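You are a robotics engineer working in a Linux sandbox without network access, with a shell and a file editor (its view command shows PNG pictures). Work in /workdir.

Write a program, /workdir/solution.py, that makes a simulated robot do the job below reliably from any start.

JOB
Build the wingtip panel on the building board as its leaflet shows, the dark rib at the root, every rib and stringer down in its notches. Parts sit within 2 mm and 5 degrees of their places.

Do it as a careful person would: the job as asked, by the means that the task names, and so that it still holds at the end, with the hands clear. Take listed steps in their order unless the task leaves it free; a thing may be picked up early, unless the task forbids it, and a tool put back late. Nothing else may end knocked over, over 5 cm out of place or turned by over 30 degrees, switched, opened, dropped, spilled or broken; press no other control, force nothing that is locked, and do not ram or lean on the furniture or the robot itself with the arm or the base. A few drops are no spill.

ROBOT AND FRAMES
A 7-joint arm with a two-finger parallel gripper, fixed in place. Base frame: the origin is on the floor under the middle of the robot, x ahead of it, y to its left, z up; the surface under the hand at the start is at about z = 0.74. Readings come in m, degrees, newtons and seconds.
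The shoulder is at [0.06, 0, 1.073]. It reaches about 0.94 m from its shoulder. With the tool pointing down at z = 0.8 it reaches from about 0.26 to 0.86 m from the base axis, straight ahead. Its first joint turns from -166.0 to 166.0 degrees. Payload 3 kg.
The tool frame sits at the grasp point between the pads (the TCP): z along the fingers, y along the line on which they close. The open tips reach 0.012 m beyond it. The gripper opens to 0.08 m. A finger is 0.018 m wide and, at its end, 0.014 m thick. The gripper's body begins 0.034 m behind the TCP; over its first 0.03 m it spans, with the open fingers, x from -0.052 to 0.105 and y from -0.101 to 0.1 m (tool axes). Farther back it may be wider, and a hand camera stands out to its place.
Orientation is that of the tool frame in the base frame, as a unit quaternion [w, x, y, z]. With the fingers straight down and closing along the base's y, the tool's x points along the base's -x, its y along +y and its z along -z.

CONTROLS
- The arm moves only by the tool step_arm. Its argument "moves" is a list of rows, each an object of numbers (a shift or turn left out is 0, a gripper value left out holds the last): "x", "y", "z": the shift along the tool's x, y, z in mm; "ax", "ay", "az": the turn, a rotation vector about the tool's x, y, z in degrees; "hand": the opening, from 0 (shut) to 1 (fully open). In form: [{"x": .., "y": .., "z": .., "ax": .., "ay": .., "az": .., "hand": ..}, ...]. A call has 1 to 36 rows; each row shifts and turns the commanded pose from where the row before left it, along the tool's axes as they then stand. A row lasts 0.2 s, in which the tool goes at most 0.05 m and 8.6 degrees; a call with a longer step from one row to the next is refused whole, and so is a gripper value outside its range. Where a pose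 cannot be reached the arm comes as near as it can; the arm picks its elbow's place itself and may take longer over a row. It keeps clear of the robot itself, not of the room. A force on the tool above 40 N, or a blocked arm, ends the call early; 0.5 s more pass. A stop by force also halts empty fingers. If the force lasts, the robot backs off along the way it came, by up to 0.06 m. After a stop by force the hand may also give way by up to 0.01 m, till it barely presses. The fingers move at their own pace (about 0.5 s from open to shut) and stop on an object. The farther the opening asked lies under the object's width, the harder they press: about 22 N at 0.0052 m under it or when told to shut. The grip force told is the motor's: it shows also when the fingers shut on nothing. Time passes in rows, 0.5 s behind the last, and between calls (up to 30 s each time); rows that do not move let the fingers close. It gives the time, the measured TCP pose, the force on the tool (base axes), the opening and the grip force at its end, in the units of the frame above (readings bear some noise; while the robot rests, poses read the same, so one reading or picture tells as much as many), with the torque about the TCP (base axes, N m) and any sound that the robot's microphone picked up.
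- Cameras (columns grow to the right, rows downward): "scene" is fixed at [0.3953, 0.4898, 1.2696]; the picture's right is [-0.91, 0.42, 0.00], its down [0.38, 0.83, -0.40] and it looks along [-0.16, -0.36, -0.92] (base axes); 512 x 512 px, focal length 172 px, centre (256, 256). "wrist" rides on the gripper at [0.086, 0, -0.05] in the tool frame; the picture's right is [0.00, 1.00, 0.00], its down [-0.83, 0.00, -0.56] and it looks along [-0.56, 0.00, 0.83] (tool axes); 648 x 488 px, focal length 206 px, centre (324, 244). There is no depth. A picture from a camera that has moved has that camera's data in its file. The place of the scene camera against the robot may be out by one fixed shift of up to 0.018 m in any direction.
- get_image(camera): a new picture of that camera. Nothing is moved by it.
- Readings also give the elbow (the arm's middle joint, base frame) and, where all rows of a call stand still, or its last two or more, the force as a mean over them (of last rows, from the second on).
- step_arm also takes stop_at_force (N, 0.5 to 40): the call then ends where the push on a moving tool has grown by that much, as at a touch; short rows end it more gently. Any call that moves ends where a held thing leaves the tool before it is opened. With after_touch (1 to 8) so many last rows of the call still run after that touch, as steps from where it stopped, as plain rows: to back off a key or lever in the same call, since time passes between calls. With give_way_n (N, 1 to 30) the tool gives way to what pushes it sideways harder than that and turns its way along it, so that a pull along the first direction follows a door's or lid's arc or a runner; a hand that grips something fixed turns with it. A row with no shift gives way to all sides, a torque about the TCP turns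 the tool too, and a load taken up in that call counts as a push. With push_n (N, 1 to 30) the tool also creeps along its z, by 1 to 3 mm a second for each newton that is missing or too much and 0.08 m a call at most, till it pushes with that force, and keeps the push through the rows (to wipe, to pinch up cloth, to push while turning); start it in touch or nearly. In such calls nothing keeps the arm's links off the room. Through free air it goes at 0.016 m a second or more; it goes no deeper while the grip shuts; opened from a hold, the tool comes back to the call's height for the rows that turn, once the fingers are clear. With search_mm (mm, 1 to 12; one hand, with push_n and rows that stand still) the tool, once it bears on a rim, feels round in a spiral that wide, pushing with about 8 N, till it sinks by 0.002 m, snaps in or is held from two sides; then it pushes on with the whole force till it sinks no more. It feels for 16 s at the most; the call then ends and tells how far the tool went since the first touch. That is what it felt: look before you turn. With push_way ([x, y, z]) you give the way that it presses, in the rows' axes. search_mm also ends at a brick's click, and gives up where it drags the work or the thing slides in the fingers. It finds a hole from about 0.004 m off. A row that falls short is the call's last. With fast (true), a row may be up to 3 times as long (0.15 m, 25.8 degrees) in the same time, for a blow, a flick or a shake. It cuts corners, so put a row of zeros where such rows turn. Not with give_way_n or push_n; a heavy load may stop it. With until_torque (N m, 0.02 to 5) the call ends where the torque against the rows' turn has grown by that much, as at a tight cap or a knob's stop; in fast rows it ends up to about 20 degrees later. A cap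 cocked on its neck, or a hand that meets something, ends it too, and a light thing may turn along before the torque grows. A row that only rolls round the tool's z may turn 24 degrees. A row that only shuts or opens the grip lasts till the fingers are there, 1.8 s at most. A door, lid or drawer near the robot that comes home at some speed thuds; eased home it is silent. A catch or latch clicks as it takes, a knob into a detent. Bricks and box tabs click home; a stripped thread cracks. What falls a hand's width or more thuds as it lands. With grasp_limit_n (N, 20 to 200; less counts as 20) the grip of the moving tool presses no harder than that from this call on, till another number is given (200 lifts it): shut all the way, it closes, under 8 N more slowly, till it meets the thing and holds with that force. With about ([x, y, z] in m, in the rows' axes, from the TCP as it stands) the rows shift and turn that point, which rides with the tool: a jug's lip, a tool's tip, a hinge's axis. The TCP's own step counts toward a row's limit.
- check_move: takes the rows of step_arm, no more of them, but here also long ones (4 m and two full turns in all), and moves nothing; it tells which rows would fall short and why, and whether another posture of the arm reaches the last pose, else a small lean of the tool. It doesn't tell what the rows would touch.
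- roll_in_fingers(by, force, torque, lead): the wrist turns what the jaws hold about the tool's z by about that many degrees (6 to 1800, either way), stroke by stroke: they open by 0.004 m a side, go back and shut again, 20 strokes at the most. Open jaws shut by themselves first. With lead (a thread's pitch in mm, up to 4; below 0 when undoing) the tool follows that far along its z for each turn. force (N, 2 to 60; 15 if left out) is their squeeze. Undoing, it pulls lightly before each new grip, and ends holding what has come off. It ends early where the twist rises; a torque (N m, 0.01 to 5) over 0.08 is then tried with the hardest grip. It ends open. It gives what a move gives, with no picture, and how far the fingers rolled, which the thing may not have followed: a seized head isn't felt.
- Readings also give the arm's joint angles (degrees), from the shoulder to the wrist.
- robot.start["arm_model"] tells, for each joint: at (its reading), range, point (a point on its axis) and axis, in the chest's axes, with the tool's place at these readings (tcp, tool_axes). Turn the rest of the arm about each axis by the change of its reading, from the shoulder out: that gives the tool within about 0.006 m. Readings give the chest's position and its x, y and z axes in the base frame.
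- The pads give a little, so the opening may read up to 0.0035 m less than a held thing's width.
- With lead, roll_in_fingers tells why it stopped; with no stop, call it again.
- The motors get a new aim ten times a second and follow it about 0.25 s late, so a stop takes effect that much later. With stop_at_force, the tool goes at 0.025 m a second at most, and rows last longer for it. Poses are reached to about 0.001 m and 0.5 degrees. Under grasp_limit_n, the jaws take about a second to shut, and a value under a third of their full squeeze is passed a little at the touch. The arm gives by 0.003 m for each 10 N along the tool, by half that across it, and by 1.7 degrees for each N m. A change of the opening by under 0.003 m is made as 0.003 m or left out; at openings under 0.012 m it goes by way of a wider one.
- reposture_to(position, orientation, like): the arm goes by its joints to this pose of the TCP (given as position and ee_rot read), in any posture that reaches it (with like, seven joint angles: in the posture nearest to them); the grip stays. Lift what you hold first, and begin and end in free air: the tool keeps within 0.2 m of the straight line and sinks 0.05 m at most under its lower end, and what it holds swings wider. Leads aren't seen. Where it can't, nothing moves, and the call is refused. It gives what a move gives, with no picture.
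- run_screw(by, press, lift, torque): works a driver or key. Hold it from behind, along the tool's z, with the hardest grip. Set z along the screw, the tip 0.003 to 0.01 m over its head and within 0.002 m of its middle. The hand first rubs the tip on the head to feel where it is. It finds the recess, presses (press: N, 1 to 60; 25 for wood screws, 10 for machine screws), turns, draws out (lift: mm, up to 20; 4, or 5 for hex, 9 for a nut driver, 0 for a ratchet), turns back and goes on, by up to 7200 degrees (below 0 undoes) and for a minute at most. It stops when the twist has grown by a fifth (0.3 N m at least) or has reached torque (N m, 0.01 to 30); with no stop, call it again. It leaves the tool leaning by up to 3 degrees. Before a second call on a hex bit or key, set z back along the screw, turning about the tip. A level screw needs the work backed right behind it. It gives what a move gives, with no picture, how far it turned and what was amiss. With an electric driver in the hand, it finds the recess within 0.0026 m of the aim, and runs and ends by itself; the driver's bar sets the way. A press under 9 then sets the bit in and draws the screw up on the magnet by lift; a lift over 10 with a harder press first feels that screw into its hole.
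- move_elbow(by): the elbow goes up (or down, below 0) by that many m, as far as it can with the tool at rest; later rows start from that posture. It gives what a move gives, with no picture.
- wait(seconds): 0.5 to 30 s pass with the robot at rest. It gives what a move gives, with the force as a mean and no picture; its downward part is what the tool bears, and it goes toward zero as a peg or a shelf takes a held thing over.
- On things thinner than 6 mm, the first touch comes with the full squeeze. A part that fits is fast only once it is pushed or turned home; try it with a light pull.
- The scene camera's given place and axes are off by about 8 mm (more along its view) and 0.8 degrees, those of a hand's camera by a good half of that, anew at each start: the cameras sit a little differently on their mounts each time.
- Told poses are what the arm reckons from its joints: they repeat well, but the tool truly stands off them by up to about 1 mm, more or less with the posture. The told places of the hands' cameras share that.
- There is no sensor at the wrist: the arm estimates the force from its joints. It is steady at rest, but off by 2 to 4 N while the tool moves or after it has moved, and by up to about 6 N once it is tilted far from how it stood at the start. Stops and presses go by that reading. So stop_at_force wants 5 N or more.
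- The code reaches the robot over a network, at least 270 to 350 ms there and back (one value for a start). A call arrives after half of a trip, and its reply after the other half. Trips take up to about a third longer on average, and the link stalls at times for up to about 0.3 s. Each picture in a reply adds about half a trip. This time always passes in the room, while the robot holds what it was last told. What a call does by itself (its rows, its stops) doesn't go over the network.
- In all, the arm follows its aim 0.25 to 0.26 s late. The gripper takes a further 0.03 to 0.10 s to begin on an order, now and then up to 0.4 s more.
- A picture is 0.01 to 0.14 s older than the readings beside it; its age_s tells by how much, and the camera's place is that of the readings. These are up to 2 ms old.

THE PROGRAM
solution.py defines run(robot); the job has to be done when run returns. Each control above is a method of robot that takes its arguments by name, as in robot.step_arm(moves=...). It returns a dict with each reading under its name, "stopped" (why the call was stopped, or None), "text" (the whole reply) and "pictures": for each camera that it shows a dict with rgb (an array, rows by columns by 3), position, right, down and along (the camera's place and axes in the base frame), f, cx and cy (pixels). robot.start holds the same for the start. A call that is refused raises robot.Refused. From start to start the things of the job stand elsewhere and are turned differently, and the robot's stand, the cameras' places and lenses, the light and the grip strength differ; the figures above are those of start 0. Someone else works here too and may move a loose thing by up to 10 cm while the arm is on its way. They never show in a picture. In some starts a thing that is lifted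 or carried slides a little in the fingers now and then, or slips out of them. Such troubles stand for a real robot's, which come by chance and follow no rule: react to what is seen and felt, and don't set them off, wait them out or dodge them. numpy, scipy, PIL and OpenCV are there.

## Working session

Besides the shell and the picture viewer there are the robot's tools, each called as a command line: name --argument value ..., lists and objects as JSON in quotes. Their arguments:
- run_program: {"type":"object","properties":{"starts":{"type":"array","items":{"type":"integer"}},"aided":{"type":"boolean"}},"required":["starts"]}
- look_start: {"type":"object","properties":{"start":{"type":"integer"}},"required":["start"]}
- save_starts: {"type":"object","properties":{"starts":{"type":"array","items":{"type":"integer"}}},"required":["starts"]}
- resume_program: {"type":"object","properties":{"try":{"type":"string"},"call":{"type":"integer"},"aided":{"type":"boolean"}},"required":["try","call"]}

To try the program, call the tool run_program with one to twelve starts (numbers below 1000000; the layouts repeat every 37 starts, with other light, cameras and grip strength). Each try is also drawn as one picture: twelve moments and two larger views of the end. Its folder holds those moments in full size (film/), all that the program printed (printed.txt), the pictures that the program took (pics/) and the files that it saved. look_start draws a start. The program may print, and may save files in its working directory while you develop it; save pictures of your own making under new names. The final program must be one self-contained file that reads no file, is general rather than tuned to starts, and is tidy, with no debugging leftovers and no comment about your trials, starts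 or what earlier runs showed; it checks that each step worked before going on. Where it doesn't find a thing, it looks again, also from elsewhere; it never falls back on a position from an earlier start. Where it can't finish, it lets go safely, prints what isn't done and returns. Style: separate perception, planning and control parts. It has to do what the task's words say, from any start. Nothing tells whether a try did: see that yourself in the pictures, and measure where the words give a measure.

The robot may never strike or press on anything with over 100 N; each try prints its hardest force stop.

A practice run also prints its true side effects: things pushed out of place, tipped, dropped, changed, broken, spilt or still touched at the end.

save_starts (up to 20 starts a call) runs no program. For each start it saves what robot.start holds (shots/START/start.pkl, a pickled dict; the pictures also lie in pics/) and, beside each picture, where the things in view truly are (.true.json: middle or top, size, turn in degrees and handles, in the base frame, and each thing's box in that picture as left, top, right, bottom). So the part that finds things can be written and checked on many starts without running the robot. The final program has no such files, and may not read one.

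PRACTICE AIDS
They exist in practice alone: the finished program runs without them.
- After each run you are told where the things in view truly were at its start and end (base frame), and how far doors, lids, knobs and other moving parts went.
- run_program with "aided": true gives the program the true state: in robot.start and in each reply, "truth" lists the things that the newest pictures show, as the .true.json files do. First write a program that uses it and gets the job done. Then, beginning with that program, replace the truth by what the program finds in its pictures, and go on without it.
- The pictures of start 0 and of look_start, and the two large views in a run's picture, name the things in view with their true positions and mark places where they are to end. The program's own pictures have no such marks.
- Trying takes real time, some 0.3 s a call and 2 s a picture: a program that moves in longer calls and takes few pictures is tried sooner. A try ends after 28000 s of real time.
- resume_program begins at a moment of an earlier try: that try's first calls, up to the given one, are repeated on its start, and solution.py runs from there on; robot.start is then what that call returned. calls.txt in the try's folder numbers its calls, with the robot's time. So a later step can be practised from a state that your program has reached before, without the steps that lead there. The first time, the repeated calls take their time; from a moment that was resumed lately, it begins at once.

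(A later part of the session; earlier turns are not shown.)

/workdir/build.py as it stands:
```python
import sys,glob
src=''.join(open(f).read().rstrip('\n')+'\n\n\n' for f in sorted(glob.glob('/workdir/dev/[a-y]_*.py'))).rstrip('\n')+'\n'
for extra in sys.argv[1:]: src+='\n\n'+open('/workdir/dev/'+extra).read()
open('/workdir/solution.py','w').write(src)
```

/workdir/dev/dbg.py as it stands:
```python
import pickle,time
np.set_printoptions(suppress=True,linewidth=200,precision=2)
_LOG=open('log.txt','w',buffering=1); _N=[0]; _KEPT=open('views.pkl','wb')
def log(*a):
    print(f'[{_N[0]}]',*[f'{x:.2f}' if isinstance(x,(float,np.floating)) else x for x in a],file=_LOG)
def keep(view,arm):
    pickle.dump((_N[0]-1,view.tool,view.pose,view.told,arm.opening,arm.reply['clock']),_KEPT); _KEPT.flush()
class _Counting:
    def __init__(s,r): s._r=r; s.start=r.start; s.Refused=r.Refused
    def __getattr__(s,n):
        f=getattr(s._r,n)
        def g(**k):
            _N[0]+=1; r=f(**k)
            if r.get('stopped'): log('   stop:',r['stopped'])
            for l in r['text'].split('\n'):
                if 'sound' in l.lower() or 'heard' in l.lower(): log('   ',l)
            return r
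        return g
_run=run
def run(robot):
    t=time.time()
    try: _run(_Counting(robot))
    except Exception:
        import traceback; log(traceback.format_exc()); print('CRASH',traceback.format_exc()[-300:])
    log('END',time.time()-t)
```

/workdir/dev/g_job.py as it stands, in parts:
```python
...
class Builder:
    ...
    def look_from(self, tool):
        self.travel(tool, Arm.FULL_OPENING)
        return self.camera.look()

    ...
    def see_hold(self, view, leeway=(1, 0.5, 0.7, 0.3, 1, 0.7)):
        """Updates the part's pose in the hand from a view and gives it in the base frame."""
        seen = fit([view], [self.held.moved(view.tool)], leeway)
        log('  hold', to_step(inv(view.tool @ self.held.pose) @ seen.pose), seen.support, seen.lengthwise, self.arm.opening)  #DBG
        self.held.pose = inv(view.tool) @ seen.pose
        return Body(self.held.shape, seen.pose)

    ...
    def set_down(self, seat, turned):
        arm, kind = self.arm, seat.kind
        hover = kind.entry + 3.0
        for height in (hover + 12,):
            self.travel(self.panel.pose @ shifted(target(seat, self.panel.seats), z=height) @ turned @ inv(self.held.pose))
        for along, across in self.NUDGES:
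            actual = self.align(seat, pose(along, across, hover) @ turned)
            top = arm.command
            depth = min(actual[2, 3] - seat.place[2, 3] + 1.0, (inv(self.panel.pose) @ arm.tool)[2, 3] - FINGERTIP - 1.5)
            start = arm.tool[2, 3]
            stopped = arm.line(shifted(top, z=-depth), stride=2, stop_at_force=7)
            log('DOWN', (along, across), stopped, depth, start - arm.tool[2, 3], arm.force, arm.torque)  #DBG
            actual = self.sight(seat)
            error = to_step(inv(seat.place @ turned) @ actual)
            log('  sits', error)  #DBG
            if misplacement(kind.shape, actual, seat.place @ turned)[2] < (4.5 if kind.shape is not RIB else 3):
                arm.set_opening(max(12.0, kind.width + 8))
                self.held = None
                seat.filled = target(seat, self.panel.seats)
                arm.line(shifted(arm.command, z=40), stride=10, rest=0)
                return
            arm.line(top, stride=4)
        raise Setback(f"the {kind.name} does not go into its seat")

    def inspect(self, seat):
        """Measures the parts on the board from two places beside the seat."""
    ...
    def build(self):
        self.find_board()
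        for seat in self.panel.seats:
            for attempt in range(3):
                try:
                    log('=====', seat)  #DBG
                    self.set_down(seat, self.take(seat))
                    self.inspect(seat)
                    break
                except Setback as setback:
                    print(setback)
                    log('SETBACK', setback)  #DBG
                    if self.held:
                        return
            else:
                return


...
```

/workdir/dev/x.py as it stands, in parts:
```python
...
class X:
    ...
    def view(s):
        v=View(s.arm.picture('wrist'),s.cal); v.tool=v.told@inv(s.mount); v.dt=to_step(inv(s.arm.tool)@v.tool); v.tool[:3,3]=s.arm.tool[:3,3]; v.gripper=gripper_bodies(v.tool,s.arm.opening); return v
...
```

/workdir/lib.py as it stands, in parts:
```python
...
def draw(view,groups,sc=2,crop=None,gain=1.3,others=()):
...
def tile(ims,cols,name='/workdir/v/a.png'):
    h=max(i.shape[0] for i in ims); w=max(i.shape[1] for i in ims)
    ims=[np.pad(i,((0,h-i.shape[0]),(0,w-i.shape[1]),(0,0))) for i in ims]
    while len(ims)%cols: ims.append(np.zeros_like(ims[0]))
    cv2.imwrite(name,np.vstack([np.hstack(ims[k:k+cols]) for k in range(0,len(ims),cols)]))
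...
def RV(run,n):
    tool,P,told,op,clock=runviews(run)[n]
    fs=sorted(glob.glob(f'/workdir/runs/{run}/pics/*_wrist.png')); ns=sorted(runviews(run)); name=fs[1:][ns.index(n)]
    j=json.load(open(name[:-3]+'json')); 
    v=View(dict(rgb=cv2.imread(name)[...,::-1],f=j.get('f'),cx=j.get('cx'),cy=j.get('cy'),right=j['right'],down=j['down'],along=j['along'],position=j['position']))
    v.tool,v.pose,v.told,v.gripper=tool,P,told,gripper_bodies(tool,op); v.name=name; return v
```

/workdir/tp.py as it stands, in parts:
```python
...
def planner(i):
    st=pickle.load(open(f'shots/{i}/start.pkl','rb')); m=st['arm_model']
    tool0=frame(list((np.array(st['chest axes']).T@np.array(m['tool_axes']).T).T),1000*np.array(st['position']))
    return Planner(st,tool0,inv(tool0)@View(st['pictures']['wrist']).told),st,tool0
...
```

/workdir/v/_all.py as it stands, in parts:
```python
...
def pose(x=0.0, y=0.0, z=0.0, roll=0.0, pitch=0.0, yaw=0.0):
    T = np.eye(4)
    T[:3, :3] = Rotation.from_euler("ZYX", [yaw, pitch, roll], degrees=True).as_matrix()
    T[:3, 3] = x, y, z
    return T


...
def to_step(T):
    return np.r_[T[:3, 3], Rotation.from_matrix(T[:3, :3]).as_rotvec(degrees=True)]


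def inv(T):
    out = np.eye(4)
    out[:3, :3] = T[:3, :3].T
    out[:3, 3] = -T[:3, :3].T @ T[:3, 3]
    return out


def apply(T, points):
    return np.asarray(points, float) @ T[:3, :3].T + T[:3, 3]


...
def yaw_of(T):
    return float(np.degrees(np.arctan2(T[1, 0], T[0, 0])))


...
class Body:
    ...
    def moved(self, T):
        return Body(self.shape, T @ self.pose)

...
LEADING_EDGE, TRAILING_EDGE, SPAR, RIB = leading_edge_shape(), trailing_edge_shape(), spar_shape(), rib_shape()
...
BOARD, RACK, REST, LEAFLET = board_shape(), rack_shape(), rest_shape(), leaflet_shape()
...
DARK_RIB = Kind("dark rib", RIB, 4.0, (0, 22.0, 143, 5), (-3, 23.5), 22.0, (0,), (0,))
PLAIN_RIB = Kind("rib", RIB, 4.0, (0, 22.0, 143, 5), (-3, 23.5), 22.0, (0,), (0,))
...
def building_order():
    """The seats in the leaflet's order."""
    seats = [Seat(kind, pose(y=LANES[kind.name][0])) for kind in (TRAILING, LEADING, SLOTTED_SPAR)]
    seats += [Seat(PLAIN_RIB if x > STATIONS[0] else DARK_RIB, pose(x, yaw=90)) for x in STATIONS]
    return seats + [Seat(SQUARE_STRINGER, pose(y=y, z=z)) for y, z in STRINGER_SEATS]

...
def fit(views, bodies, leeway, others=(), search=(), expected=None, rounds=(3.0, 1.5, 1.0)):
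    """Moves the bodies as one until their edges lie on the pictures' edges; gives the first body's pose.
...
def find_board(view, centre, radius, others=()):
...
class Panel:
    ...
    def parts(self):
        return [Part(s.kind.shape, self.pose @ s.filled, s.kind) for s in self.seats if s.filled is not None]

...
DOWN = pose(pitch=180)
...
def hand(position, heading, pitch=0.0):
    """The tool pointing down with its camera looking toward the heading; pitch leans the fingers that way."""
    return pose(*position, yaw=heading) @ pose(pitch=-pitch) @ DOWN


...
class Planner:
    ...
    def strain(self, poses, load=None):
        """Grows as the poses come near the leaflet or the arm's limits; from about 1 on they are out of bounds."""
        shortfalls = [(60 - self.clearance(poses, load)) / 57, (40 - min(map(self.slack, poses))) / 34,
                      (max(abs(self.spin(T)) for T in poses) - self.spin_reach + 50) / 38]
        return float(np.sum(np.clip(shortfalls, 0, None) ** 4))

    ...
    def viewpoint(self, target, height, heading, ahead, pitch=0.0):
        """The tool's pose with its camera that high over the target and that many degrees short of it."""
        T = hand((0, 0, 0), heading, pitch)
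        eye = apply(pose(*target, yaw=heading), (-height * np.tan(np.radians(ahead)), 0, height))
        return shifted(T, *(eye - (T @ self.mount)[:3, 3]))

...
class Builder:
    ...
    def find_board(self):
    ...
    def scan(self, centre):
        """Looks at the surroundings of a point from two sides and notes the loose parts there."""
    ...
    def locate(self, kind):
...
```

View /workdir/v/a.png

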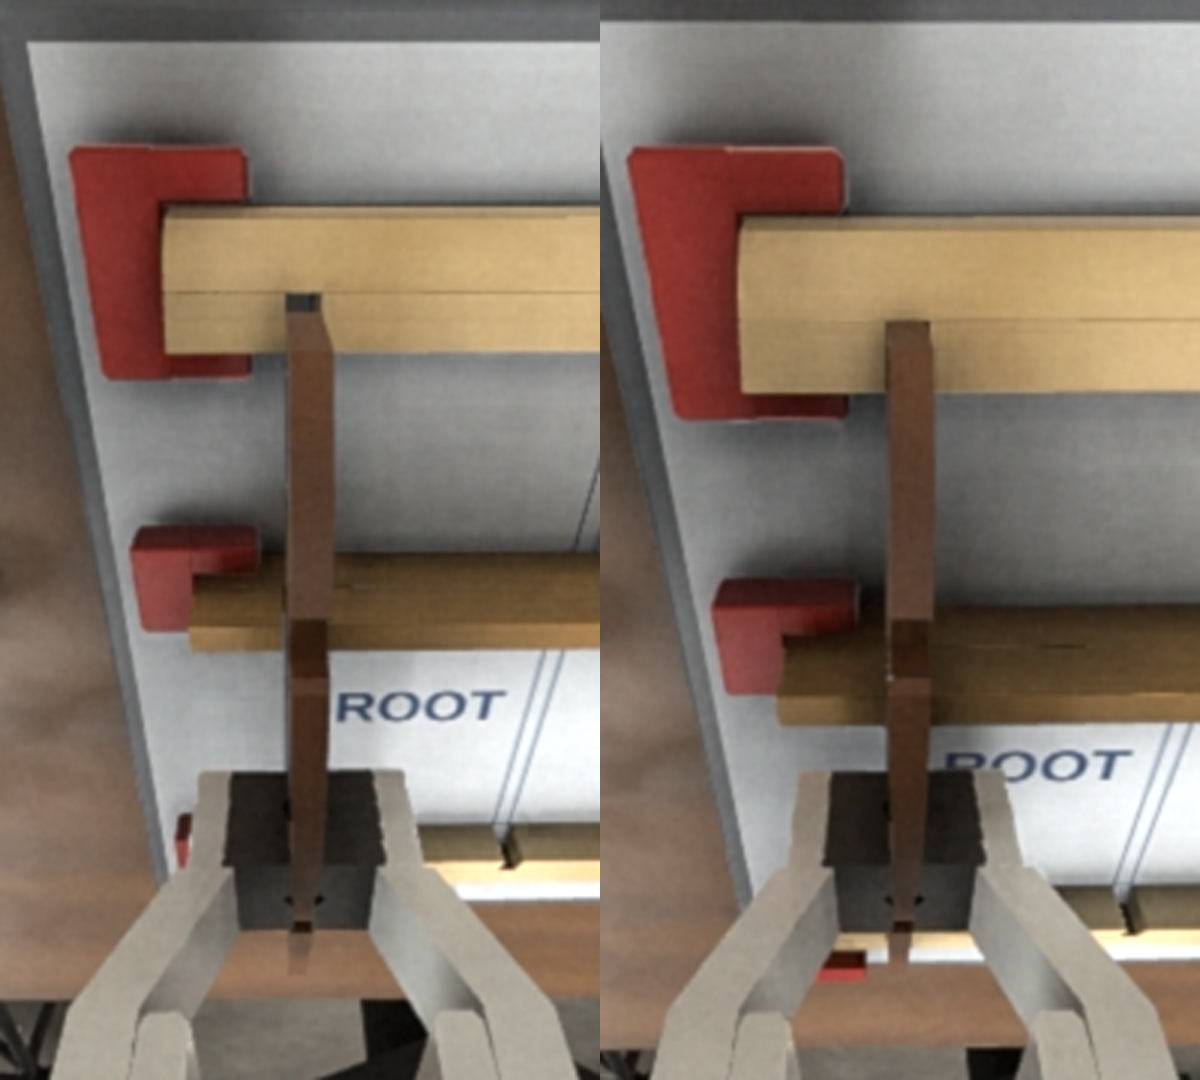

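```bash
cd /workdir && cat > t10.py <<'E'
from lib import *
r='016_start3'
ims=[]
for n in (112,172,180):
    v=RV(r,n)
    held=inv(hand((-3,0,23.5),0))
    f=fit([v],[Body(RIB,v.tool@held)],(1,1,0.3,0.5,0.2,1),rounds=(3,1.5,1,1))
    print(n,to_step(inv(v.tool@held)@f.pose),f.support,f.lengthwise)
    ims.append(draw(v,[Body(RIB,f.pose)],5,(290,140,380,400),gain=1.6))
    ims.append(draw(v,[],5,(290,140,380,400),gain=1.6))
tile(ims[:4],4)
E
python3 t10.py
```

```text
112 [-0.55  0.28 -0.01  0.   -0.   -0.44] 0.2997812196317337 0.2456504334978643
172 [-0.61 -0.04 -0.02  0.08 -0.   -0.85] 0.3055017786440238 0.30155662575359016
180 [-0.81 -0.01 -0.02  0.04 -0.01 -0.75] 0.33803050192310286 0.2855652584525612
```

View /workdir/v/a.png

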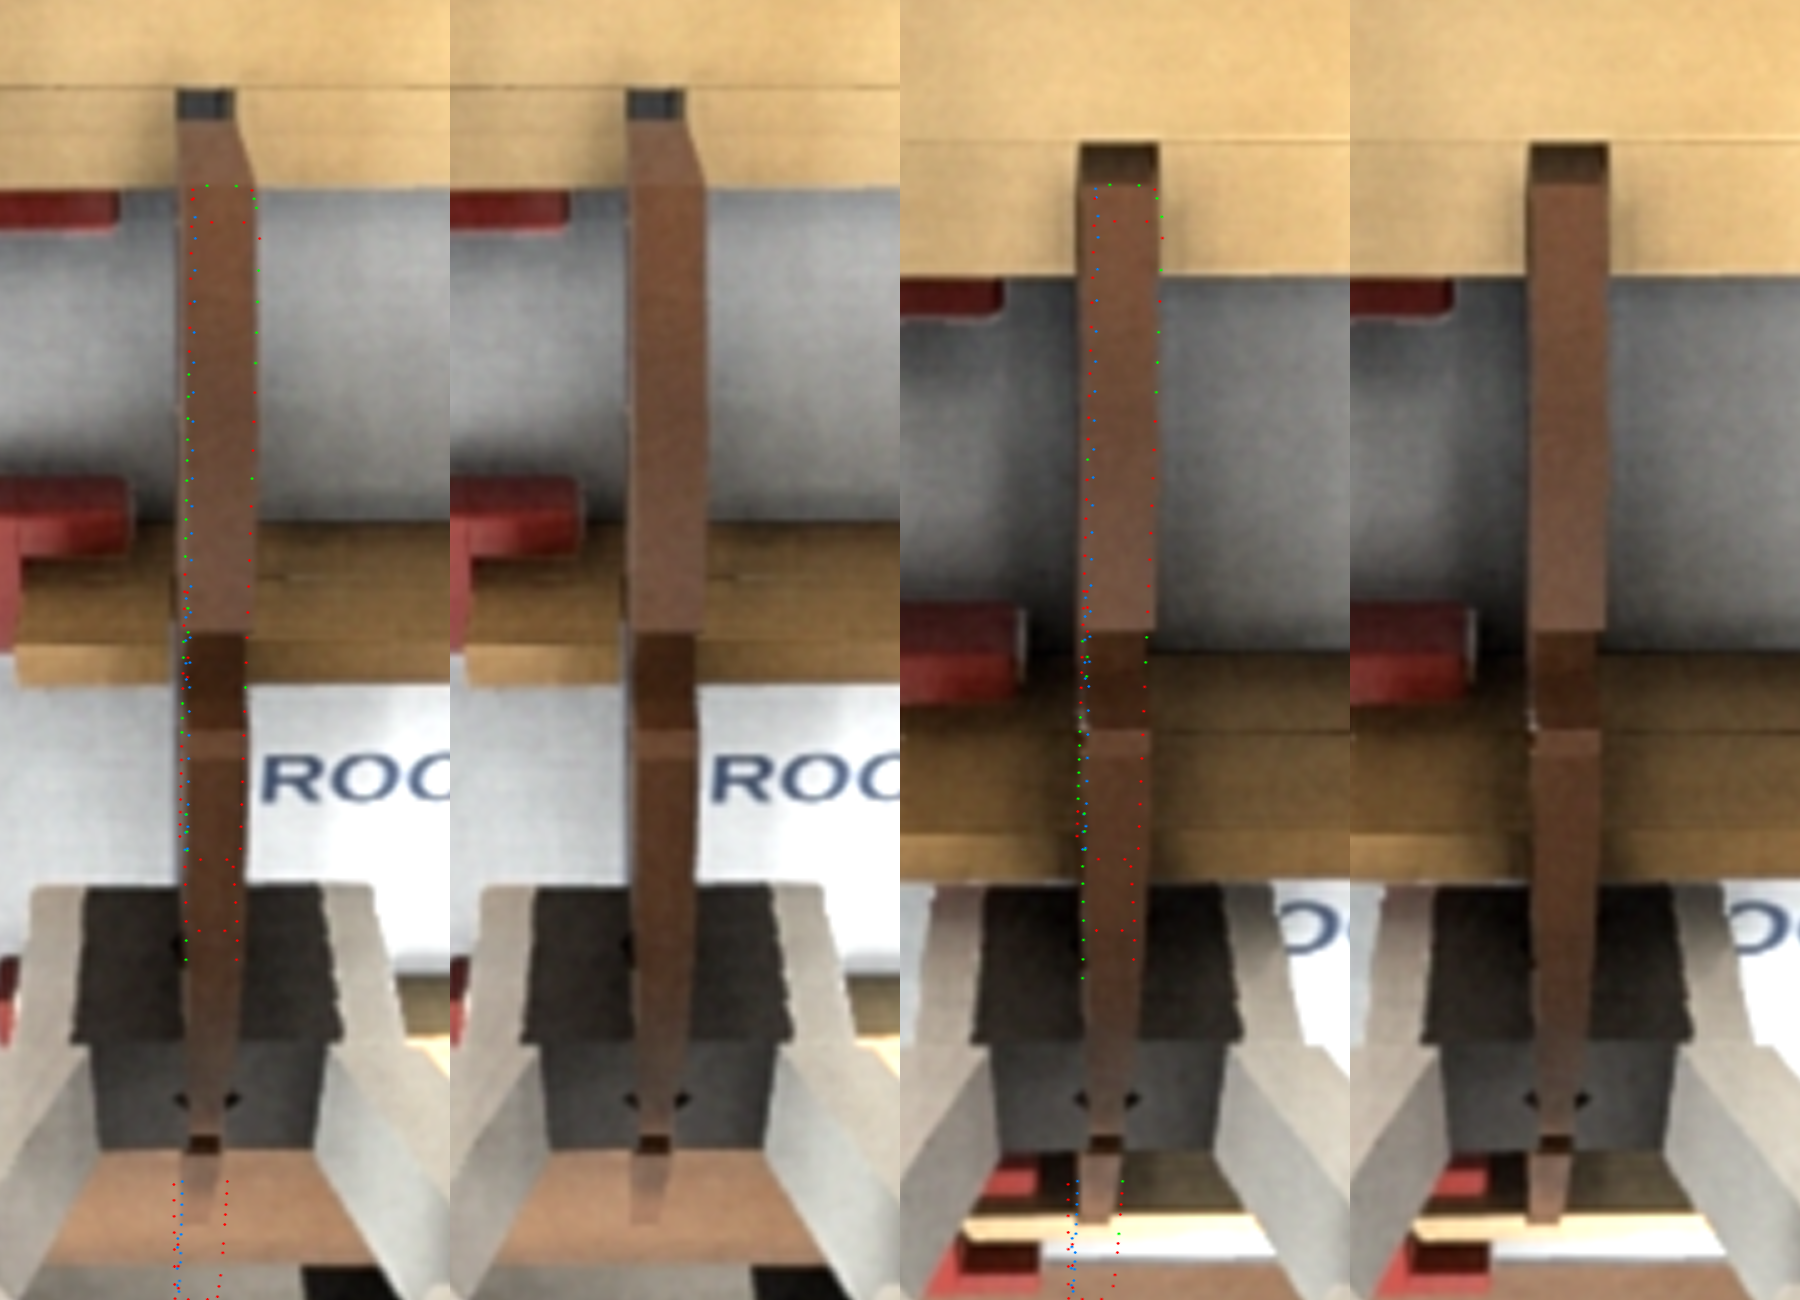

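```bash
cd /workdir && cat > t10.py <<'E'
from lib import *
r='016_start3'
ims=[]
for n in (97,112,114,172,180):
    v=RV(r,n)
    held=inv(hand((-3,0,23.5),180))
    P=v.tool@held
    for k in range(3):
        f=fit([v],[Body(RIB,P)],(1,1,1,0.5,1,1),rounds=(3,1.5,1,1)); P=f.pose
        print(n,to_step(inv(v.tool@held)@f.pose),f.support,f.lengthwise)
    ims.append(draw(v,[Body(RIB,f.pose)],5,(290,140,380,400),gain=1.6))
tile(ims[:4],4)
E
python3 t10.py
```

```text
97 [-0.8  -0.11  0.37  0.49  0.27  0.44] 0.838254334575272 0.56517100782638
97 [-1.   -0.02  0.52  0.69  0.6   0.4 ] 0.8587526717174403 0.6335753510920812
97 [-1.05  0.02  0.64  0.74  0.8   0.37] 0.8662187913958396 0.6590377268595076
112 [-0.39 -0.08  0.15  0.32  0.16  0.43] 0.7227500588491831 0.550713927221729
112 [-0.89 -0.03  0.12  0.45  0.52  0.36] 0.7403876363158796 0.6931155296252871
112 [-1.05  0.01  0.17  0.5   0.78  0.31] 0.7414931252485081 0.7055056636829632
114 [ 0.08 -0.15  0.43  0.16  0.07  0.38] 0.7441342610122089 0.580776042233425
114 [ 0.2  -0.11  0.7   0.23  0.15  0.38] 0.7458397068333595 0.5710603725170578
114 [ 0.14 -0.06  0.82  0.35  0.22  0.41] 0.7428040308221224 0.5368082370498221
172 [-0.35 -0.16  0.96  0.07  0.86  0.32] 0.6971701164607123 0.4916853940052819
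172 [-0.32 -0.15  1.11  0.11  0.95  0.33] 0.6952628537807068 0.4873693784035568
172 [-0.24 -0.13  1.18  0.14  0.93  0.34] 0.6969711962320932 0.4621387587993593
180 [-0.06 -0.17  0.83  0.04  0.83  0.35] 0.6983182830677824 0.36949671430640463
180 [-0.16 -0.11  1.31  0.06  1.26  0.31] 0.7337057981090809 0.4741911257824394
180 [-0.08 -0.1   1.41  0.07  1.27  0.31] 0.7363358582000048 0.48301075221276685
```

View /workdir/v/a.png

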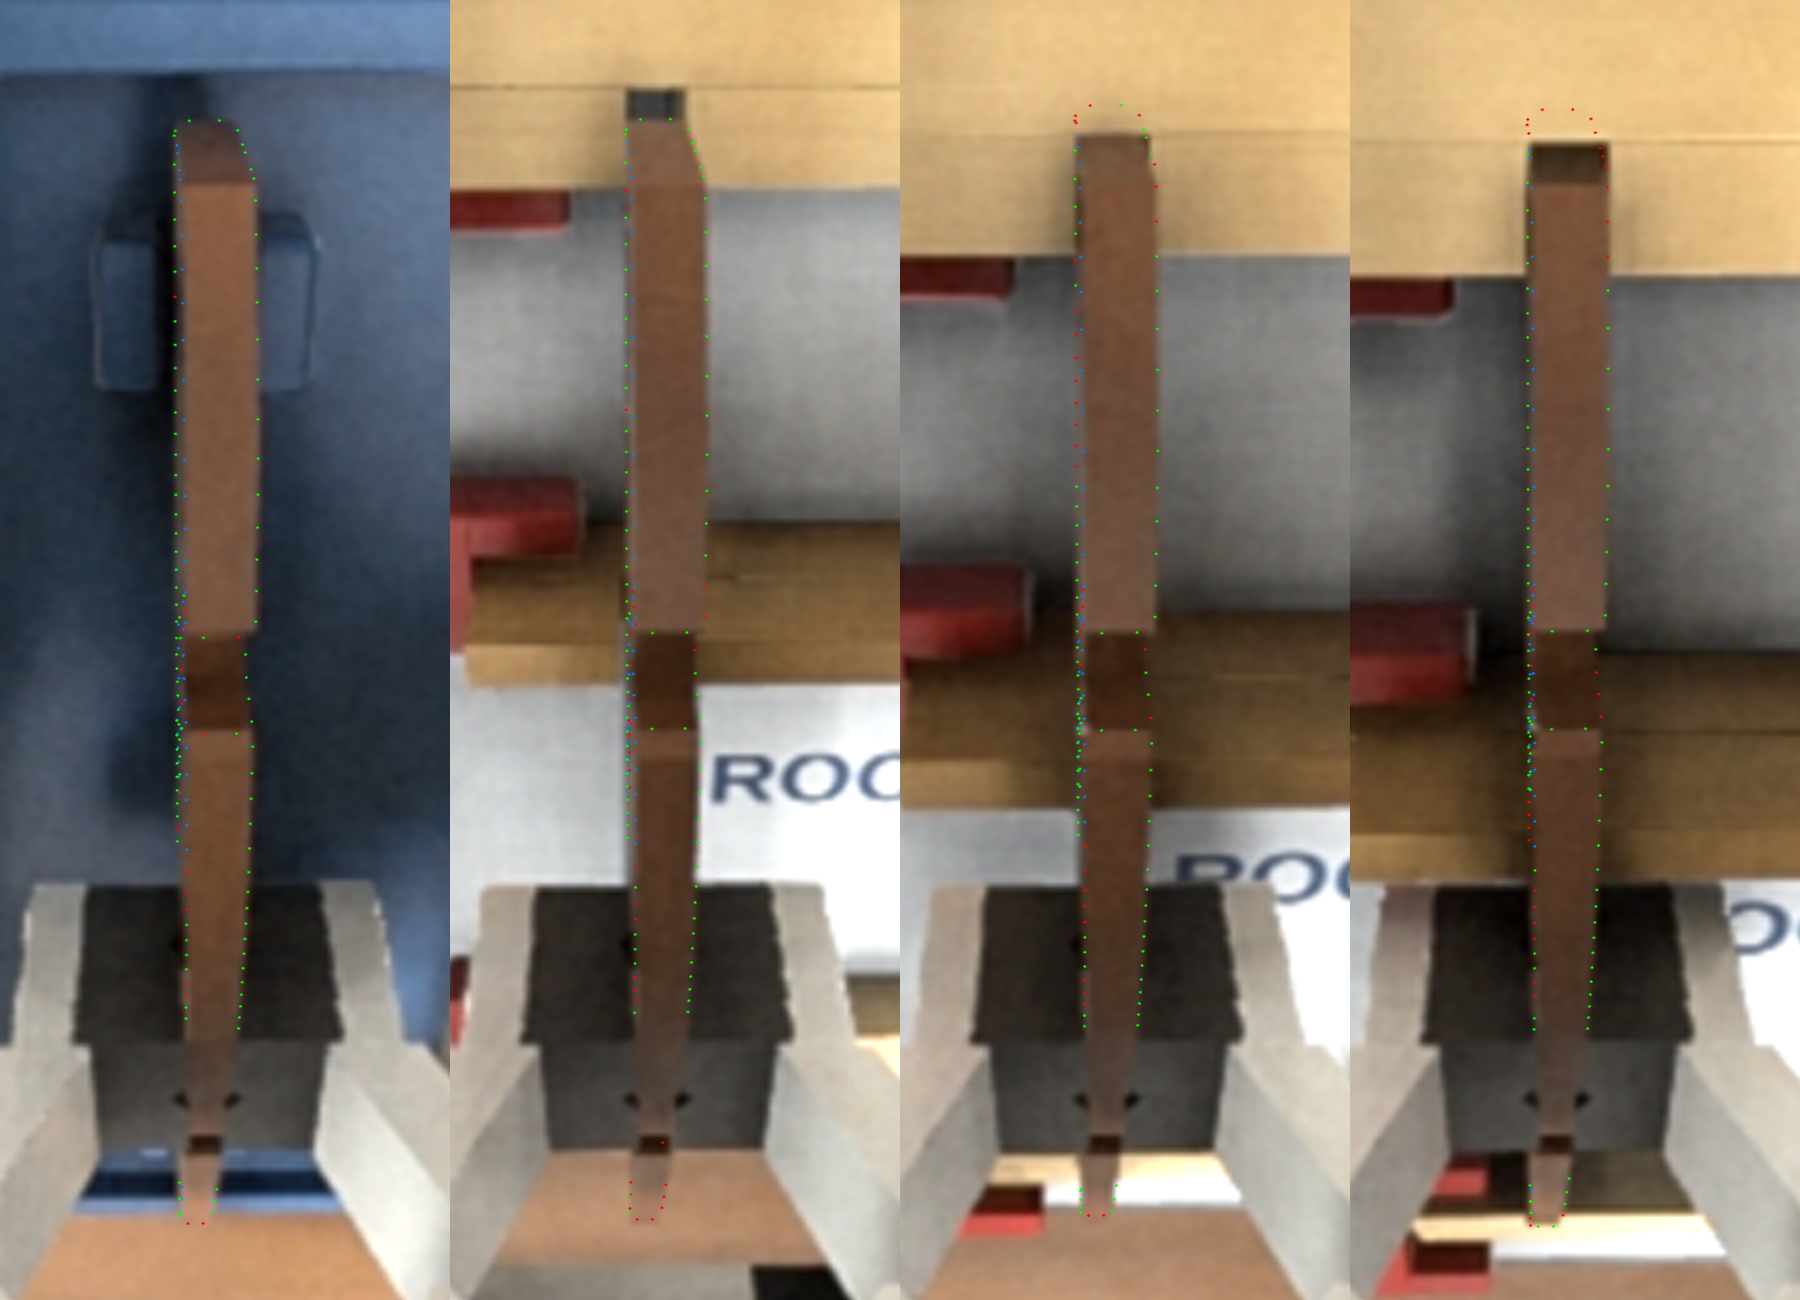

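```bash
cd /workdir && cat > t11.py <<'E'
from lib import *
r='016_start3'
v=RV(r,112); held=inv(hand((-3,0,23.5),180)); P=v.tool@held
for k in range(5): P=fit([v],[Body(RIB,P)],(1,1,1,0.5,1,1),rounds=(3,1.5,1,1)).pose
H=inv(v.tool)@P; print(to_step(inv(held)@H))
B=pose(433,484,740,yaw=-44)@pose(y=1,z=16)
seats=building_order()
for n,tag in ((112,'a'),(114,'stuck'),(130,'a'),(132,'stuck'),(160,'a'),(162,'stuck'),(170,'a'),(172,'in'),(178,'a'),(180,'in'),(198,'a'),(200,'in'),(212,'a'),(214,'stuck'),(218,'a'),(220,'in'),(230,'a'),(232,'in'),(236,'a'),(238,'in')):
    v=RV(r,n); rib=Body(RIB,v.tool@H); strips=[Body(s.kind.shape,B@s.place) for s in seats[:3]]
    f=fit([v],[Body(BOARD,B)],(3,3,0.7,0.15,0.15,1),strips+[rib],[((0,1),(3,3)),((1,5),(2,1))]); b=f.pose
    out=f'{n} {tag:6} {f.support:.2f} board {b[:3,3]} rib {to_step(inv(b@seats[3].place)@rib.pose)}'
    for s in seats[1:3]:
        P=b@s.place
        for k in range(3): g=fit([v],[Body(s.kind.shape,P)],(.5,.5,.05,.3,.03,.1),[rib,Body(BOARD,b)]); P=g.pose
        out+=f' {s.kind.name[:4]} {apply(inv(b@s.place)@P,(-140,0,11))-(-140,0,11)}'
    print(out)
E
python3 t11.py
```

```text
[-1.06  0.06  0.54  0.55  1.04  0.28]
112 a      0.72 board [434.09 484.95 755.96] rib [-0.17  0.17 24.78  0.33 -0.39  0.25] lead [-0.15 -0.02 -0.03] spar [-0.73  0.25 -0.04]
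114 stuck  0.70 board [433.88 484.84 756.1 ] rib [ 0.37  0.36  8.36  0.31 -0.39  0.3 ] lead [-0.47  0.44 -0.04] spar [-0.59  0.76 -0.14]
130 a      0.72 board [433.85 484.83 756.1 ] rib [-0.33  0.36 24.26  0.32 -0.36  0.25] lead [-0.44  0.4  -0.05] spar [-0.65  0.31 -0.03]
132 stuck  0.71 board [434.12 484.56 755.92] rib [ 0.34 -0.12  8.75  0.33 -0.39  0.25] lead [-0.24  0.46 -0.07] spar [-0.35  0.53 -0.08]
160 a      0.73 board [433.89 484.65 756.03] rib [ 0.59  0.29 24.11  0.5  -0.73  0.2 ] lead [-0.31  0.34 -0.04] spar [-0.3   0.5  -0.05]
162 stuck  0.69 board [433.95 484.88 755.98] rib [ 0.5   0.03  8.81  0.51 -0.74  0.15] lead [-0.23  0.41 -0.05] spar [-0.4   0.54 -0.09]
170 a      0.75 board [433.92 484.5  755.95] rib [-0.56 -0.2  23.98  0.5  -0.75  0.21] lead [-0.25  0.41 -0.05] spar [-0.33  0.47 -0.05]
172 in     0.73 board [433.83 484.77 756.1 ] rib [-0.72 -0.17  0.48  0.51 -0.69  0.23] lead [ 0.12  0.39 -0.09] spar [-0.18  0.27 -0.01]
178 a      0.71 board [433.99 484.66 756.02] rib [-0.32  0.13 23.78  0.64 -1.04  0.06] lead [ 0.07  0.38 -0.04] spar [-0.05  0.2  -0.  ]
180 in     0.72 board [433.79 484.8  755.97] rib [-0.53  0.14  0.01  0.54 -0.66  0.14] lead [-0.17  0.38 -0.1 ] spar [-0.45  0.33 -0.01]
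198 a      0.68 board [434.04 485.24 756.13] rib [-0.33 -0.56 23.09  0.52 -1.61  0.19] lead [-0.13  0.27 -0.08] spar [-0.29  0.37 -0.01]
200 in     0.76 board [433.96 484.52 755.96] rib [-0.31 -0.17  0.56  0.56 -1.1   0.25] lead [ 0.24  0.42 -0.06] spar [-0.15  0.35 -0.06]
212 a      0.69 board [433.98 484.92 755.99] rib [ 0.55  0.18 22.61  0.32 -2.33  0.07] lead [ 0.18  0.33 -0.06] spar [-0.06  0.38 -0.03]
214 stuck  0.74 board [433.9  484.71 756.27] rib [ 0.56 -0.02  8.02  0.34 -2.35  0.08] lead [-0.06  0.41 -0.06] spar [-0.28  0.77 -0.08]
218 a      0.73 board [433.98 484.74 755.99] rib [-0.45 -0.54 22.8   0.34 -2.34  0.11] lead [-0.45  0.27 -0.06] spar [-0.54  0.46 -0.07]
220 in     0.78 board [433.74 484.62 756.07] rib [-0.49 -0.53  1.95  0.36 -2.33  0.09] lead [ 0.27  0.36 -0.06] spar [ 0.01 -0.    0.05]
230 a      0.72 board [433.97 484.88 756.22] rib [ 0.43 -0.9  22.58  0.58 -2.17  0.01] lead [ 0.28  0.32 -0.05] spar [ 0.18  0.26 -0.02]
232 in     0.76 board [433.97 484.49 756.01] rib [-0.44 -0.37  1.27  0.67 -1.95 -0.01] lead [ 0.3   0.32 -0.06] spar [-0.13  0.1   0.07]
236 a      0.75 board [433.56 484.82 756.04] rib [-0.35  0.03 23.33  0.89 -2.36 -0.02] lead [ 0.28  0.13 -0.06] spar [ 0.03  0.42 -0.02]
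238 in     0.73 board [433.85 484.76 755.92] rib [-0.39  0.26  0.98  1.01 -2.05  0.04] lead [-0.04  0.26 -0.06] spar [-0.33  0.09  0.08]
```

```bash
cd /workdir && python3 - <<'E'
p='dev/g_job.py'; s=open(p).read()
s=s.replace("< (4.5 if kind.shape is not RIB else 3):","< (4.5 if kind.shape is not RIB else 6):")
s=s.replace('''        seen = fit([view], [self.held.moved(view.tool)], leeway)
''','''        seen = fit([view], [self.held.moved(view.tool)], leeway, self.panel.parts())
''')
s=s.replace("pose(along, across, hover) @ turned)","pose(along - 0.6 * (kind.shape is RIB), across, hover) @ turned)")
s=s.replace('''                    self.inspect(seat)
''','''                    self.inspect(seat)
                    if seat in (self.panel.seats[3], self.panel.seats[8], self.panel.seats[10]): side_views(self, seat)  #DBG
''')
open(p,'w').write(s)
open('dev/dbg.py','a').write('''def side_views(b,seat):
    P=b.panel.pose; x=-140 if seat.kind is DARK_RIB else 140
    for y,h,ahead,turn in ((0,95,45,0),(40,85,45,0),(-40,85,45,0),(20,100,40,35)):
        T=b.planner.viewpoint(apply(P,(x,y,12)),h,yaw_of(P)+(0 if x<0 else 180)+turn,ahead)
        if b.planner.strain([T])<1:
            b.look_from(T); log('SIDE',x,y)
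''')
E
python3 build.py dbg.py
```

```text
(no output)
```

run_program --starts '[3]'

```text
start 3: the program ran to its end; ended at 456 s after 342 calls; force stops 0; side effects: wp rib0 is still touched; picture: runs/017_start3/film.png
truly, at the start (base frame, m): building board middle [0.433, 0.484, 0.752], turned -44.0 degrees; leading edge strip middle [0.612, 0.272, 0.763], turned 67.0 degrees; trailing edge strip middle [0.654, 0.254, 0.759], turned 67.0 degrees; slotted spar middle [0.753, 0.213, 0.765], turned 67.0 degrees; dark root rib middle [0.256, 0.743, 0.763], turned -35.0 degrees; wing rib middle [0.2, 0.781, 0.763], turned -35.0 degrees; wing rib middle [0.172, 0.801, 0.763], turned -35.0 degrees; wing rib middle [0.228, 0.762, 0.763], turned -35.0 degrees; wing rib middle [0.284, 0.724, 0.763], turned -35.0 degrees; wing rib middle [0.312, 0.704, 0.763], turned -35.0 degrees; square stringer middle [0.691, 0.239, 0.757], turned 67.0 degrees; square stringer middle [0.721, 0.226, 0.757], turned 67.0 degrees; rib holder middle [0.242, 0.753, 0.747], turned -35.0 degrees
truly, at the end (base frame, m): building board middle [0.433, 0.484, 0.752], turned -44.0 degrees; leading edge strip middle [0.484, 0.537, 0.765], turned -44.0 degrees; trailing edge strip middle [0.381, 0.431, 0.761], turned -44.0 degrees; slotted spar middle [0.447, 0.498, 0.767], turned 136.0 degrees; dark root rib middle [0.329, 0.577, 0.797], turned -45.0 degrees; wing rib middle [0.2, 0.781, 0.763], turned -35.0 degrees; wing rib middle [0.172, 0.801, 0.763], turned -35.0 degrees; wing rib middle [0.228, 0.762, 0.763], turned -35.0 degrees; wing rib middle [0.284, 0.724, 0.763], turned -35.0 degrees; wing rib middle [0.312, 0.704, 0.763], turned -35.0 degrees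; square stringer middle [0.691, 0.239, 0.757], turned 67.0 degrees; square stringer middle [0.721, 0.226, 0.757], turned 67.0 degrees; rib holder middle [0.242, 0.753, 0.747], turned -35.0 degrees; leaflet middle [0.583, 0.725, 0.873], turned -46.0 degrees
the dark rib does not go into its seat
```

```bash
cd /workdir && cat > sl.sh <<'E'
#!/bin/bash
# short log
sed 's/stopped in row.*as far along as the tool got/STOP/' runs/$1/log.txt | grep -v -e 'stop: ' -e ' filled ' -e ' hold ' | awk '/ align /{a=$0;next} /DOWN/{print a} {print}' | cut -c1-${2:-150}
E
chmod +x sl.sh; ./sl.sh 017_start3 | sed -n '/===== dark rib/,$p';  sed -n '/===== dark rib/,$p' runs/017_start3/log.txt | grep -e hold -e filled -e align| head -24 | cut -c1-150
```

```text
[134] ===== dark rib at x -140, y 0 mm
[140]   found rib [228.13 762.57 747.01] 55.70 [-0.1  -0.04] 0.80
[140]   found rib [199.78 781.92 746.77] 55.68 [-0.03 -0.06] 0.80
[140]   found rib [284.34 723.83 747.06] 55.71 [ 0.07 -0.03] 0.76
[140]   found dark rib [256.38 745.5  741.17] 55.85 [-0.08  0.02] 0.70
[140]   found rib [312.73 704.57 747.23] 55.69 [ 0.01 -0.  ] 0.69
[140]   found rib [169.4  804.39 741.13] 56.24 [-0.15 -0.  ] 0.64
[140] grip 0.01 [ -3.   -0.   23.5   0.   -0.  180. ] [0. 0. 0. 0. 0. 0.]
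[142]   near [-0.16 -1.79  0.05  0.03 -0.    0.06] 0.79 0.18 93.58
[144]   down None [0.63 0.2  0.03 0.15 0.07 0.37] [1.2 0.9 0.8]
[145]   shut 3.50 [1.5 0.7 0.5]
[171]   align 11 [ 0.15  0.24  0.37  0.64 -0.31  0.08] 0.15 0.34
[172] DOWN (0, 0) STOP 26.37 19.80 [0.5 1.1 1.9] [-0.18  0.02  0.08]
[173]   sits [ 0.15 -0.19  5.59  0.47 -0.63  0.05]
[193]   align 9 [ 0.31  0.05  0.26  0.22 -0.31 -0.  ] 0.31 0.06
[194] DOWN (0, 0) STOP 26.26 18.70 [0.7 0.2 0.7] [0.08 0.08 0.1 ]
[195]   sits [ 0.77 -0.02  6.8   0.23 -0.44 -0.04]
[211]   align 7 [ 0.11  0.19  0.14 -0.2  -0.46  0.03] 0.11 0.22
[212] DOWN (0.4, 0) STOP 26.14 16.40 [0.1 1.7 2.5] [-0.14  0.07  0.24]
[213]   sits [ 0.67  0.02  8.73 -0.13 -0.81 -0.05]
[229]   align 7 [ 0.27  0.03  0.36  0.06 -0.23 -0.1 ] 0.27 0.15
[230] DOWN (-0.4, 0) STOP 26.36 16.20 [1.  1.6 1.2] [0.12 0.16 0.18]
[231]   sits [-0.54 -0.12  9.15  0.07 -0.36 -0.05]
[257]   align 12 [ 0.2   0.28 -0.17  0.18 -0.21 -0.05] 0.20 0.35
[258] DOWN (0, 0.4) STOP 25.83 15.70 [0.8 0.5 1.9] [0.09 0.04 0.22]
[259]   sits [-0.3   0.31  9.08  0.18 -0.26 -0.25]
[269]   align 4 [ 0.01 -0.06  0.02  0.07 -0.11  0.  ] 0.01 0.06
[270] DOWN (0, -0.4) STOP 26.02 16.30 [ 0.5 -0.9  1.3] [0.06 0.08 0.18]
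[271]   sits [ 0.   -0.31  8.78  0.13 -0.46  0.11]
[303]   align 15 [ 0.42 -0.09  0.75  0.02 -0.39  0.13] 0.42 0.26
[304] DOWN (0.5, 0.5) STOP 26.75 15.60 [-0.1  0.1  0.9] [0.   0.   0.21]
[305]   sits [ 1.14  0.6  10.21 -0.   -0.65 -0.2 ]
[325]   align 9 [-0.2   0.07 -0.03  0.22 -0.25  0.12] 0.21 0.22
[326] DOWN (-0.5, -0.5) STOP 25.97 5.00 [-1.3  0.2 -1. ] [ 0.01 -0.02  0.14]
[327]   sits [-1.17 -0.09 19.64  0.19 -0.16 -0.19]
[333]   align 2 [ 0.04 -0.07  0.32  0.31 -0.3   0.1 ] 0.04 0.19
[334] DOWN (0.5, -0.5) STOP 26.32 4.70 [ 1.1 -1.6  0.9] [ 0.19 -0.04  0.13]
[335]   sits [ 1.95 -0.36 21.55  0.34 -0.67 -0.23]
[339]   align 1 [ 0.09  0.04  0.28  0.22 -0.06  0.02] 0.09 0.06
[340] DOWN (-0.5, 0.5) STOP 26.28 13.80 [-0.4  0.5  0.1] [-0.04  0.    0.06]
[341]   sits [-0.9   0.34 11.43  0.19 -0.13 -0.42]
[342] SETBACK the dark rib does not go into its seat
[342] END 253.30
[146]   hold [-0.43 -0.2   0.04  0.43 -0.03 -0.09] 0.49 0.17 3.50
[149]   hold [ 0.42 -0.13 -0.    0.06 -0.08  0.26] 0.47 0.35 3.50
[149]   filled [-0.18 -0.07 -0.35  0.04] [-0.03 -0.01 -0.29  0.01] [ 0.26 -0.24 -0.72  0.09]
[149]   align 0 [ 0.61  0.31 12.42  0.    0.1   0.31] 0.61 0.70
[151]   hold [-0.2  -0.04  0.24  0.19 -0.37  0.13] 0.54 0.39 3.50
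[151]   filled [-0.15 -0.06 -0.34  0.07] [-0.04  0.04 -0.23  0.02] [ 0.34 -0.13 -0.68  0.09]
[151]   align 1 [-0.21  0.39  0.06  0.32 -0.45  0.17] 0.21 0.61
[153]   hold [-0.2   0.05  0.2   0.08 -0.11 -0.02] 0.48 0.22 3.50
[153]   filled [-0.15 -0.07 -0.33  0.1 ] [-0.07  0.06 -0.18  0.03] [ 0.31 -0.05 -0.66  0.09]
[153]   align 2 [-0.07 -0.29  0.16  0.4  -0.57  0.16] 0.07 0.48
[155]   hold [ 0.28 -0.04  0.06  0.05  0.03  0.05] 0.55 0.37 3.50
[155]   filled [-0.14 -0.07 -0.32  0.09] [-0.07  0.08 -0.15  0.02] [ 0.37 -0.01 -0.64  0.08]
[155]   align 3 [-0.15  0.53  0.27  0.65  0.13  0.18] 0.15 0.75
[157]   hold [ 0.05  0.02  0.09  0.05 -0.1   0.04] 0.47 0.22 3.50
[157]   filled [-0.14 -0.07 -0.32  0.1 ] [-0.11  0.08 -0.12  0.02] [ 0.37  0.04 -0.63  0.09]
[157]   align 4 [ 0.05 -0.23  0.39  0.29 -0.17 -0.1 ] 0.05 0.36
[159]   hold [ 0.03  0.01  0.12  0.03 -0.02  0.  ] 0.49 0.25 3.50
[159]   filled [-0.15 -0.07 -0.31  0.1 ] [-0.11  0.09 -0.11  0.03] [ 0.38  0.05 -0.61  0.09]
[159]   align 5 [ 0.06 -0.29  0.54  0.32 -0.2  -0.09] 0.06 0.41
[161]   hold [ 0.1   0.05  0.14  0.06 -0.17  0.  ] 0.48 0.22 3.50
[161]   filled [-0.15 -0.06 -0.32  0.11] [-0.12  0.09 -0.09  0.03] [ 0.38  0.07 -0.61  0.09]
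[161]   align 6 [ 0.   -0.21  0.45  0.37 -0.37 -0.09] 0.01 0.33
[163]   hold [ 0.02  0.03  0.14  0.01 -0.09 -0.01] 0.48 0.31 3.50
[163]   filled [-0.14 -0.04 -0.32  0.1 ] [-0.11  0.09 -0.09  0.02] [ 0.37  0.09 -0.6   0.09]
```

```bash
cd /workdir && cat > dev/e5.py <<'E'
def _run(robot):
    b=Builder(robot); b.find_board()
    part=b.locate(PLAIN_RIB)
    b.scan(np.mean([p.pose[:3,3] for p in b.loose if p.shape is RIB],0))
    ribs=sorted([p for p in b.loose if p.shape is RIB],key=lambda p:(inv(part.pose)@p.pose)[1,3])
    out=[]
    for p,turn in ((ribs[0],90),(ribs[-1],-90)):
        for x,h,ahead,t in ((0,110,45,0),(45,85,47,0),(-45,85,47,0),(10,85,47,0),(50,85,45,-35),(-30,85,45,35)):
            T=b.planner.viewpoint(apply(p.pose,(x,0,14)),h,yaw_of(p.pose)+turn+t,ahead)
            if b.planner.strain([T])<1:
                b.look_from(T); log('SIDE',x,turn); out.append((_N[0]-1,turn,p.pose,p.kind.name))
    pickle.dump(out,open('side.pkl','wb'))
E
python3 build.py dbg.py e5.py
```

```text
(no output)
```

run_program --starts '[3,0]'

```text
start 3: the program ran to its end; ended at 112 s after 37 calls; force stops 0; side effects: none; picture: runs/018_start3/film.png
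truly, at the start (base frame, m): building board middle [0.433, 0.484, 0.752], turned -44.0 degrees; leading edge strip middle [0.612, 0.272, 0.763], turned 67.0 degrees; trailing edge strip middle [0.654, 0.254, 0.759], turned 67.0 degrees; slotted spar middle [0.753, 0.213, 0.765], turned 67.0 degrees; dark root rib middle [0.256, 0.743, 0.763], turned -35.0 degrees; wing rib middle [0.2, 0.781, 0.763], turned -35.0 degrees; wing rib middle [0.172, 0.801, 0.763], turned -35.0 degrees; wing rib middle [0.228, 0.762, 0.763], turned -35.0 degrees; wing rib middle [0.284, 0.724, 0.763], turned -35.0 degrees; wing rib middle [0.312, 0.704, 0.763], turned -35.0 degrees; square stringer middle [0.691, 0.239, 0.757], turned 67.0 degrees; square stringer middle [0.721, 0.226, 0.757], turned 67.0 degrees; rib holder middle [0.242, 0.753, 0.747], turned -35.0 degrees
truly, at the end (base frame, m): building board middle [0.433, 0.484, 0.752], turned -44.0 degrees; leading edge strip middle [0.612, 0.272, 0.763], turned 67.0 degrees; trailing edge strip middle [0.654, 0.254, 0.759], turned 67.0 degrees; slotted spar middle [0.753, 0.213, 0.765], turned 67.0 degrees; dark root rib middle [0.256, 0.743, 0.763], turned -35.0 degrees; wing rib middle [0.2, 0.781, 0.763], turned -35.0 degrees; wing rib middle [0.172, 0.801, 0.763], turned -35.0 degrees; wing rib middle [0.228, 0.762, 0.763], turned -35.0 degrees; wing rib middle [0.284, 0.724, 0.763], turned -35.0 degrees; wing rib middle [0.312, 0.704, 0.763], turned -35.0 degrees; square stringer middle [0.691, 0.239, 0.757], turned 67.0 degrees; square stringer middle [0.721, 0.226, 0.757], turned 67.0 degrees; rib holder middle [0.242, 0.753, 0.747], turned -35.0 degrees; leaflet middle [0.583, 0.725, 0.873], turned -46.0 degrees

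start 0: the program ran to its end; ended at 76 s after 25 calls; force stops 0; side effects: none; picture: runs/018_start0/film.png
truly, at the start (base frame, m): building board middle [0.396, 0.425, 0.752], turned -51.0 degrees; leading edge strip middle [0.718, 0.159, 0.749], turned 43.0 degrees; trailing edge strip middle [0.601, 0.248, 0.759], turned 45.0 degrees; slotted spar middle [0.748, 0.125, 0.751], turned -130.0 degrees; dark root rib middle [0.174, 0.65, 0.763], turned -68.0 degrees; wing rib middle [0.149, 0.713, 0.763], turned -68.0 degrees; wing rib middle [0.136, 0.744, 0.763], turned -68.0 degrees; wing rib middle [0.162, 0.681, 0.763], turned -68.0 degrees; wing rib middle [0.187, 0.619, 0.763], turned -68.0 degrees; wing rib middle [0.2, 0.587, 0.763], turned -68.0 degrees; square stringer middle [0.629, 0.219, 0.757], turned 45.0 degrees; square stringer middle [0.653, 0.196, 0.757], turned 45.0 degrees; strip rest middle [0.622, 0.226, 0.751], turned 45.0 degrees
truly, at the end (base frame, m): building board middle [0.396, 0.425, 0.752], turned -51.0 degrees; leading edge strip middle [0.718, 0.159, 0.749], turned 43.0 degrees; trailing edge strip middle [0.601, 0.248, 0.759], turned 45.0 degrees; slotted spar middle [0.748, 0.125, 0.751], turned -130.0 degrees; dark root rib middle [0.174, 0.65, 0.763], turned -68.0 degrees; wing rib middle [0.149, 0.713, 0.763], turned -68.0 degrees; wing rib middle [0.136, 0.744, 0.763], turned -68.0 degrees; wing rib middle [0.162, 0.681, 0.763], turned -68.0 degrees; wing rib middle [0.187, 0.619, 0.763], turned -68.0 degrees; wing rib middle [0.2, 0.587, 0.763], turned -68.0 degrees; square stringer middle [0.629, 0.219, 0.757], turned 45.0 degrees; square stringer middle [0.653, 0.196, 0.757], turned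 45.0 degrees; strip rest middle [0.622, 0.226, 0.751], turned 45.0 degrees; leaflet middle [0.577, 0.611, 0.873], turned -46.0 degrees
CRASH olution.py", line 1316, in run
    try: _run(_Counting(robot))
         ~~~~^^^^^^^^^^^^^^^^^^
  File "solution.py", line 1330, in _run
    part=b.locate(PLAIN_RIB)
  File "solution.py", line 1147, in locate
    raise Setback(f"no {kind.name} is to be seen")
<run_path>.Setback: no rib is to be seen
```

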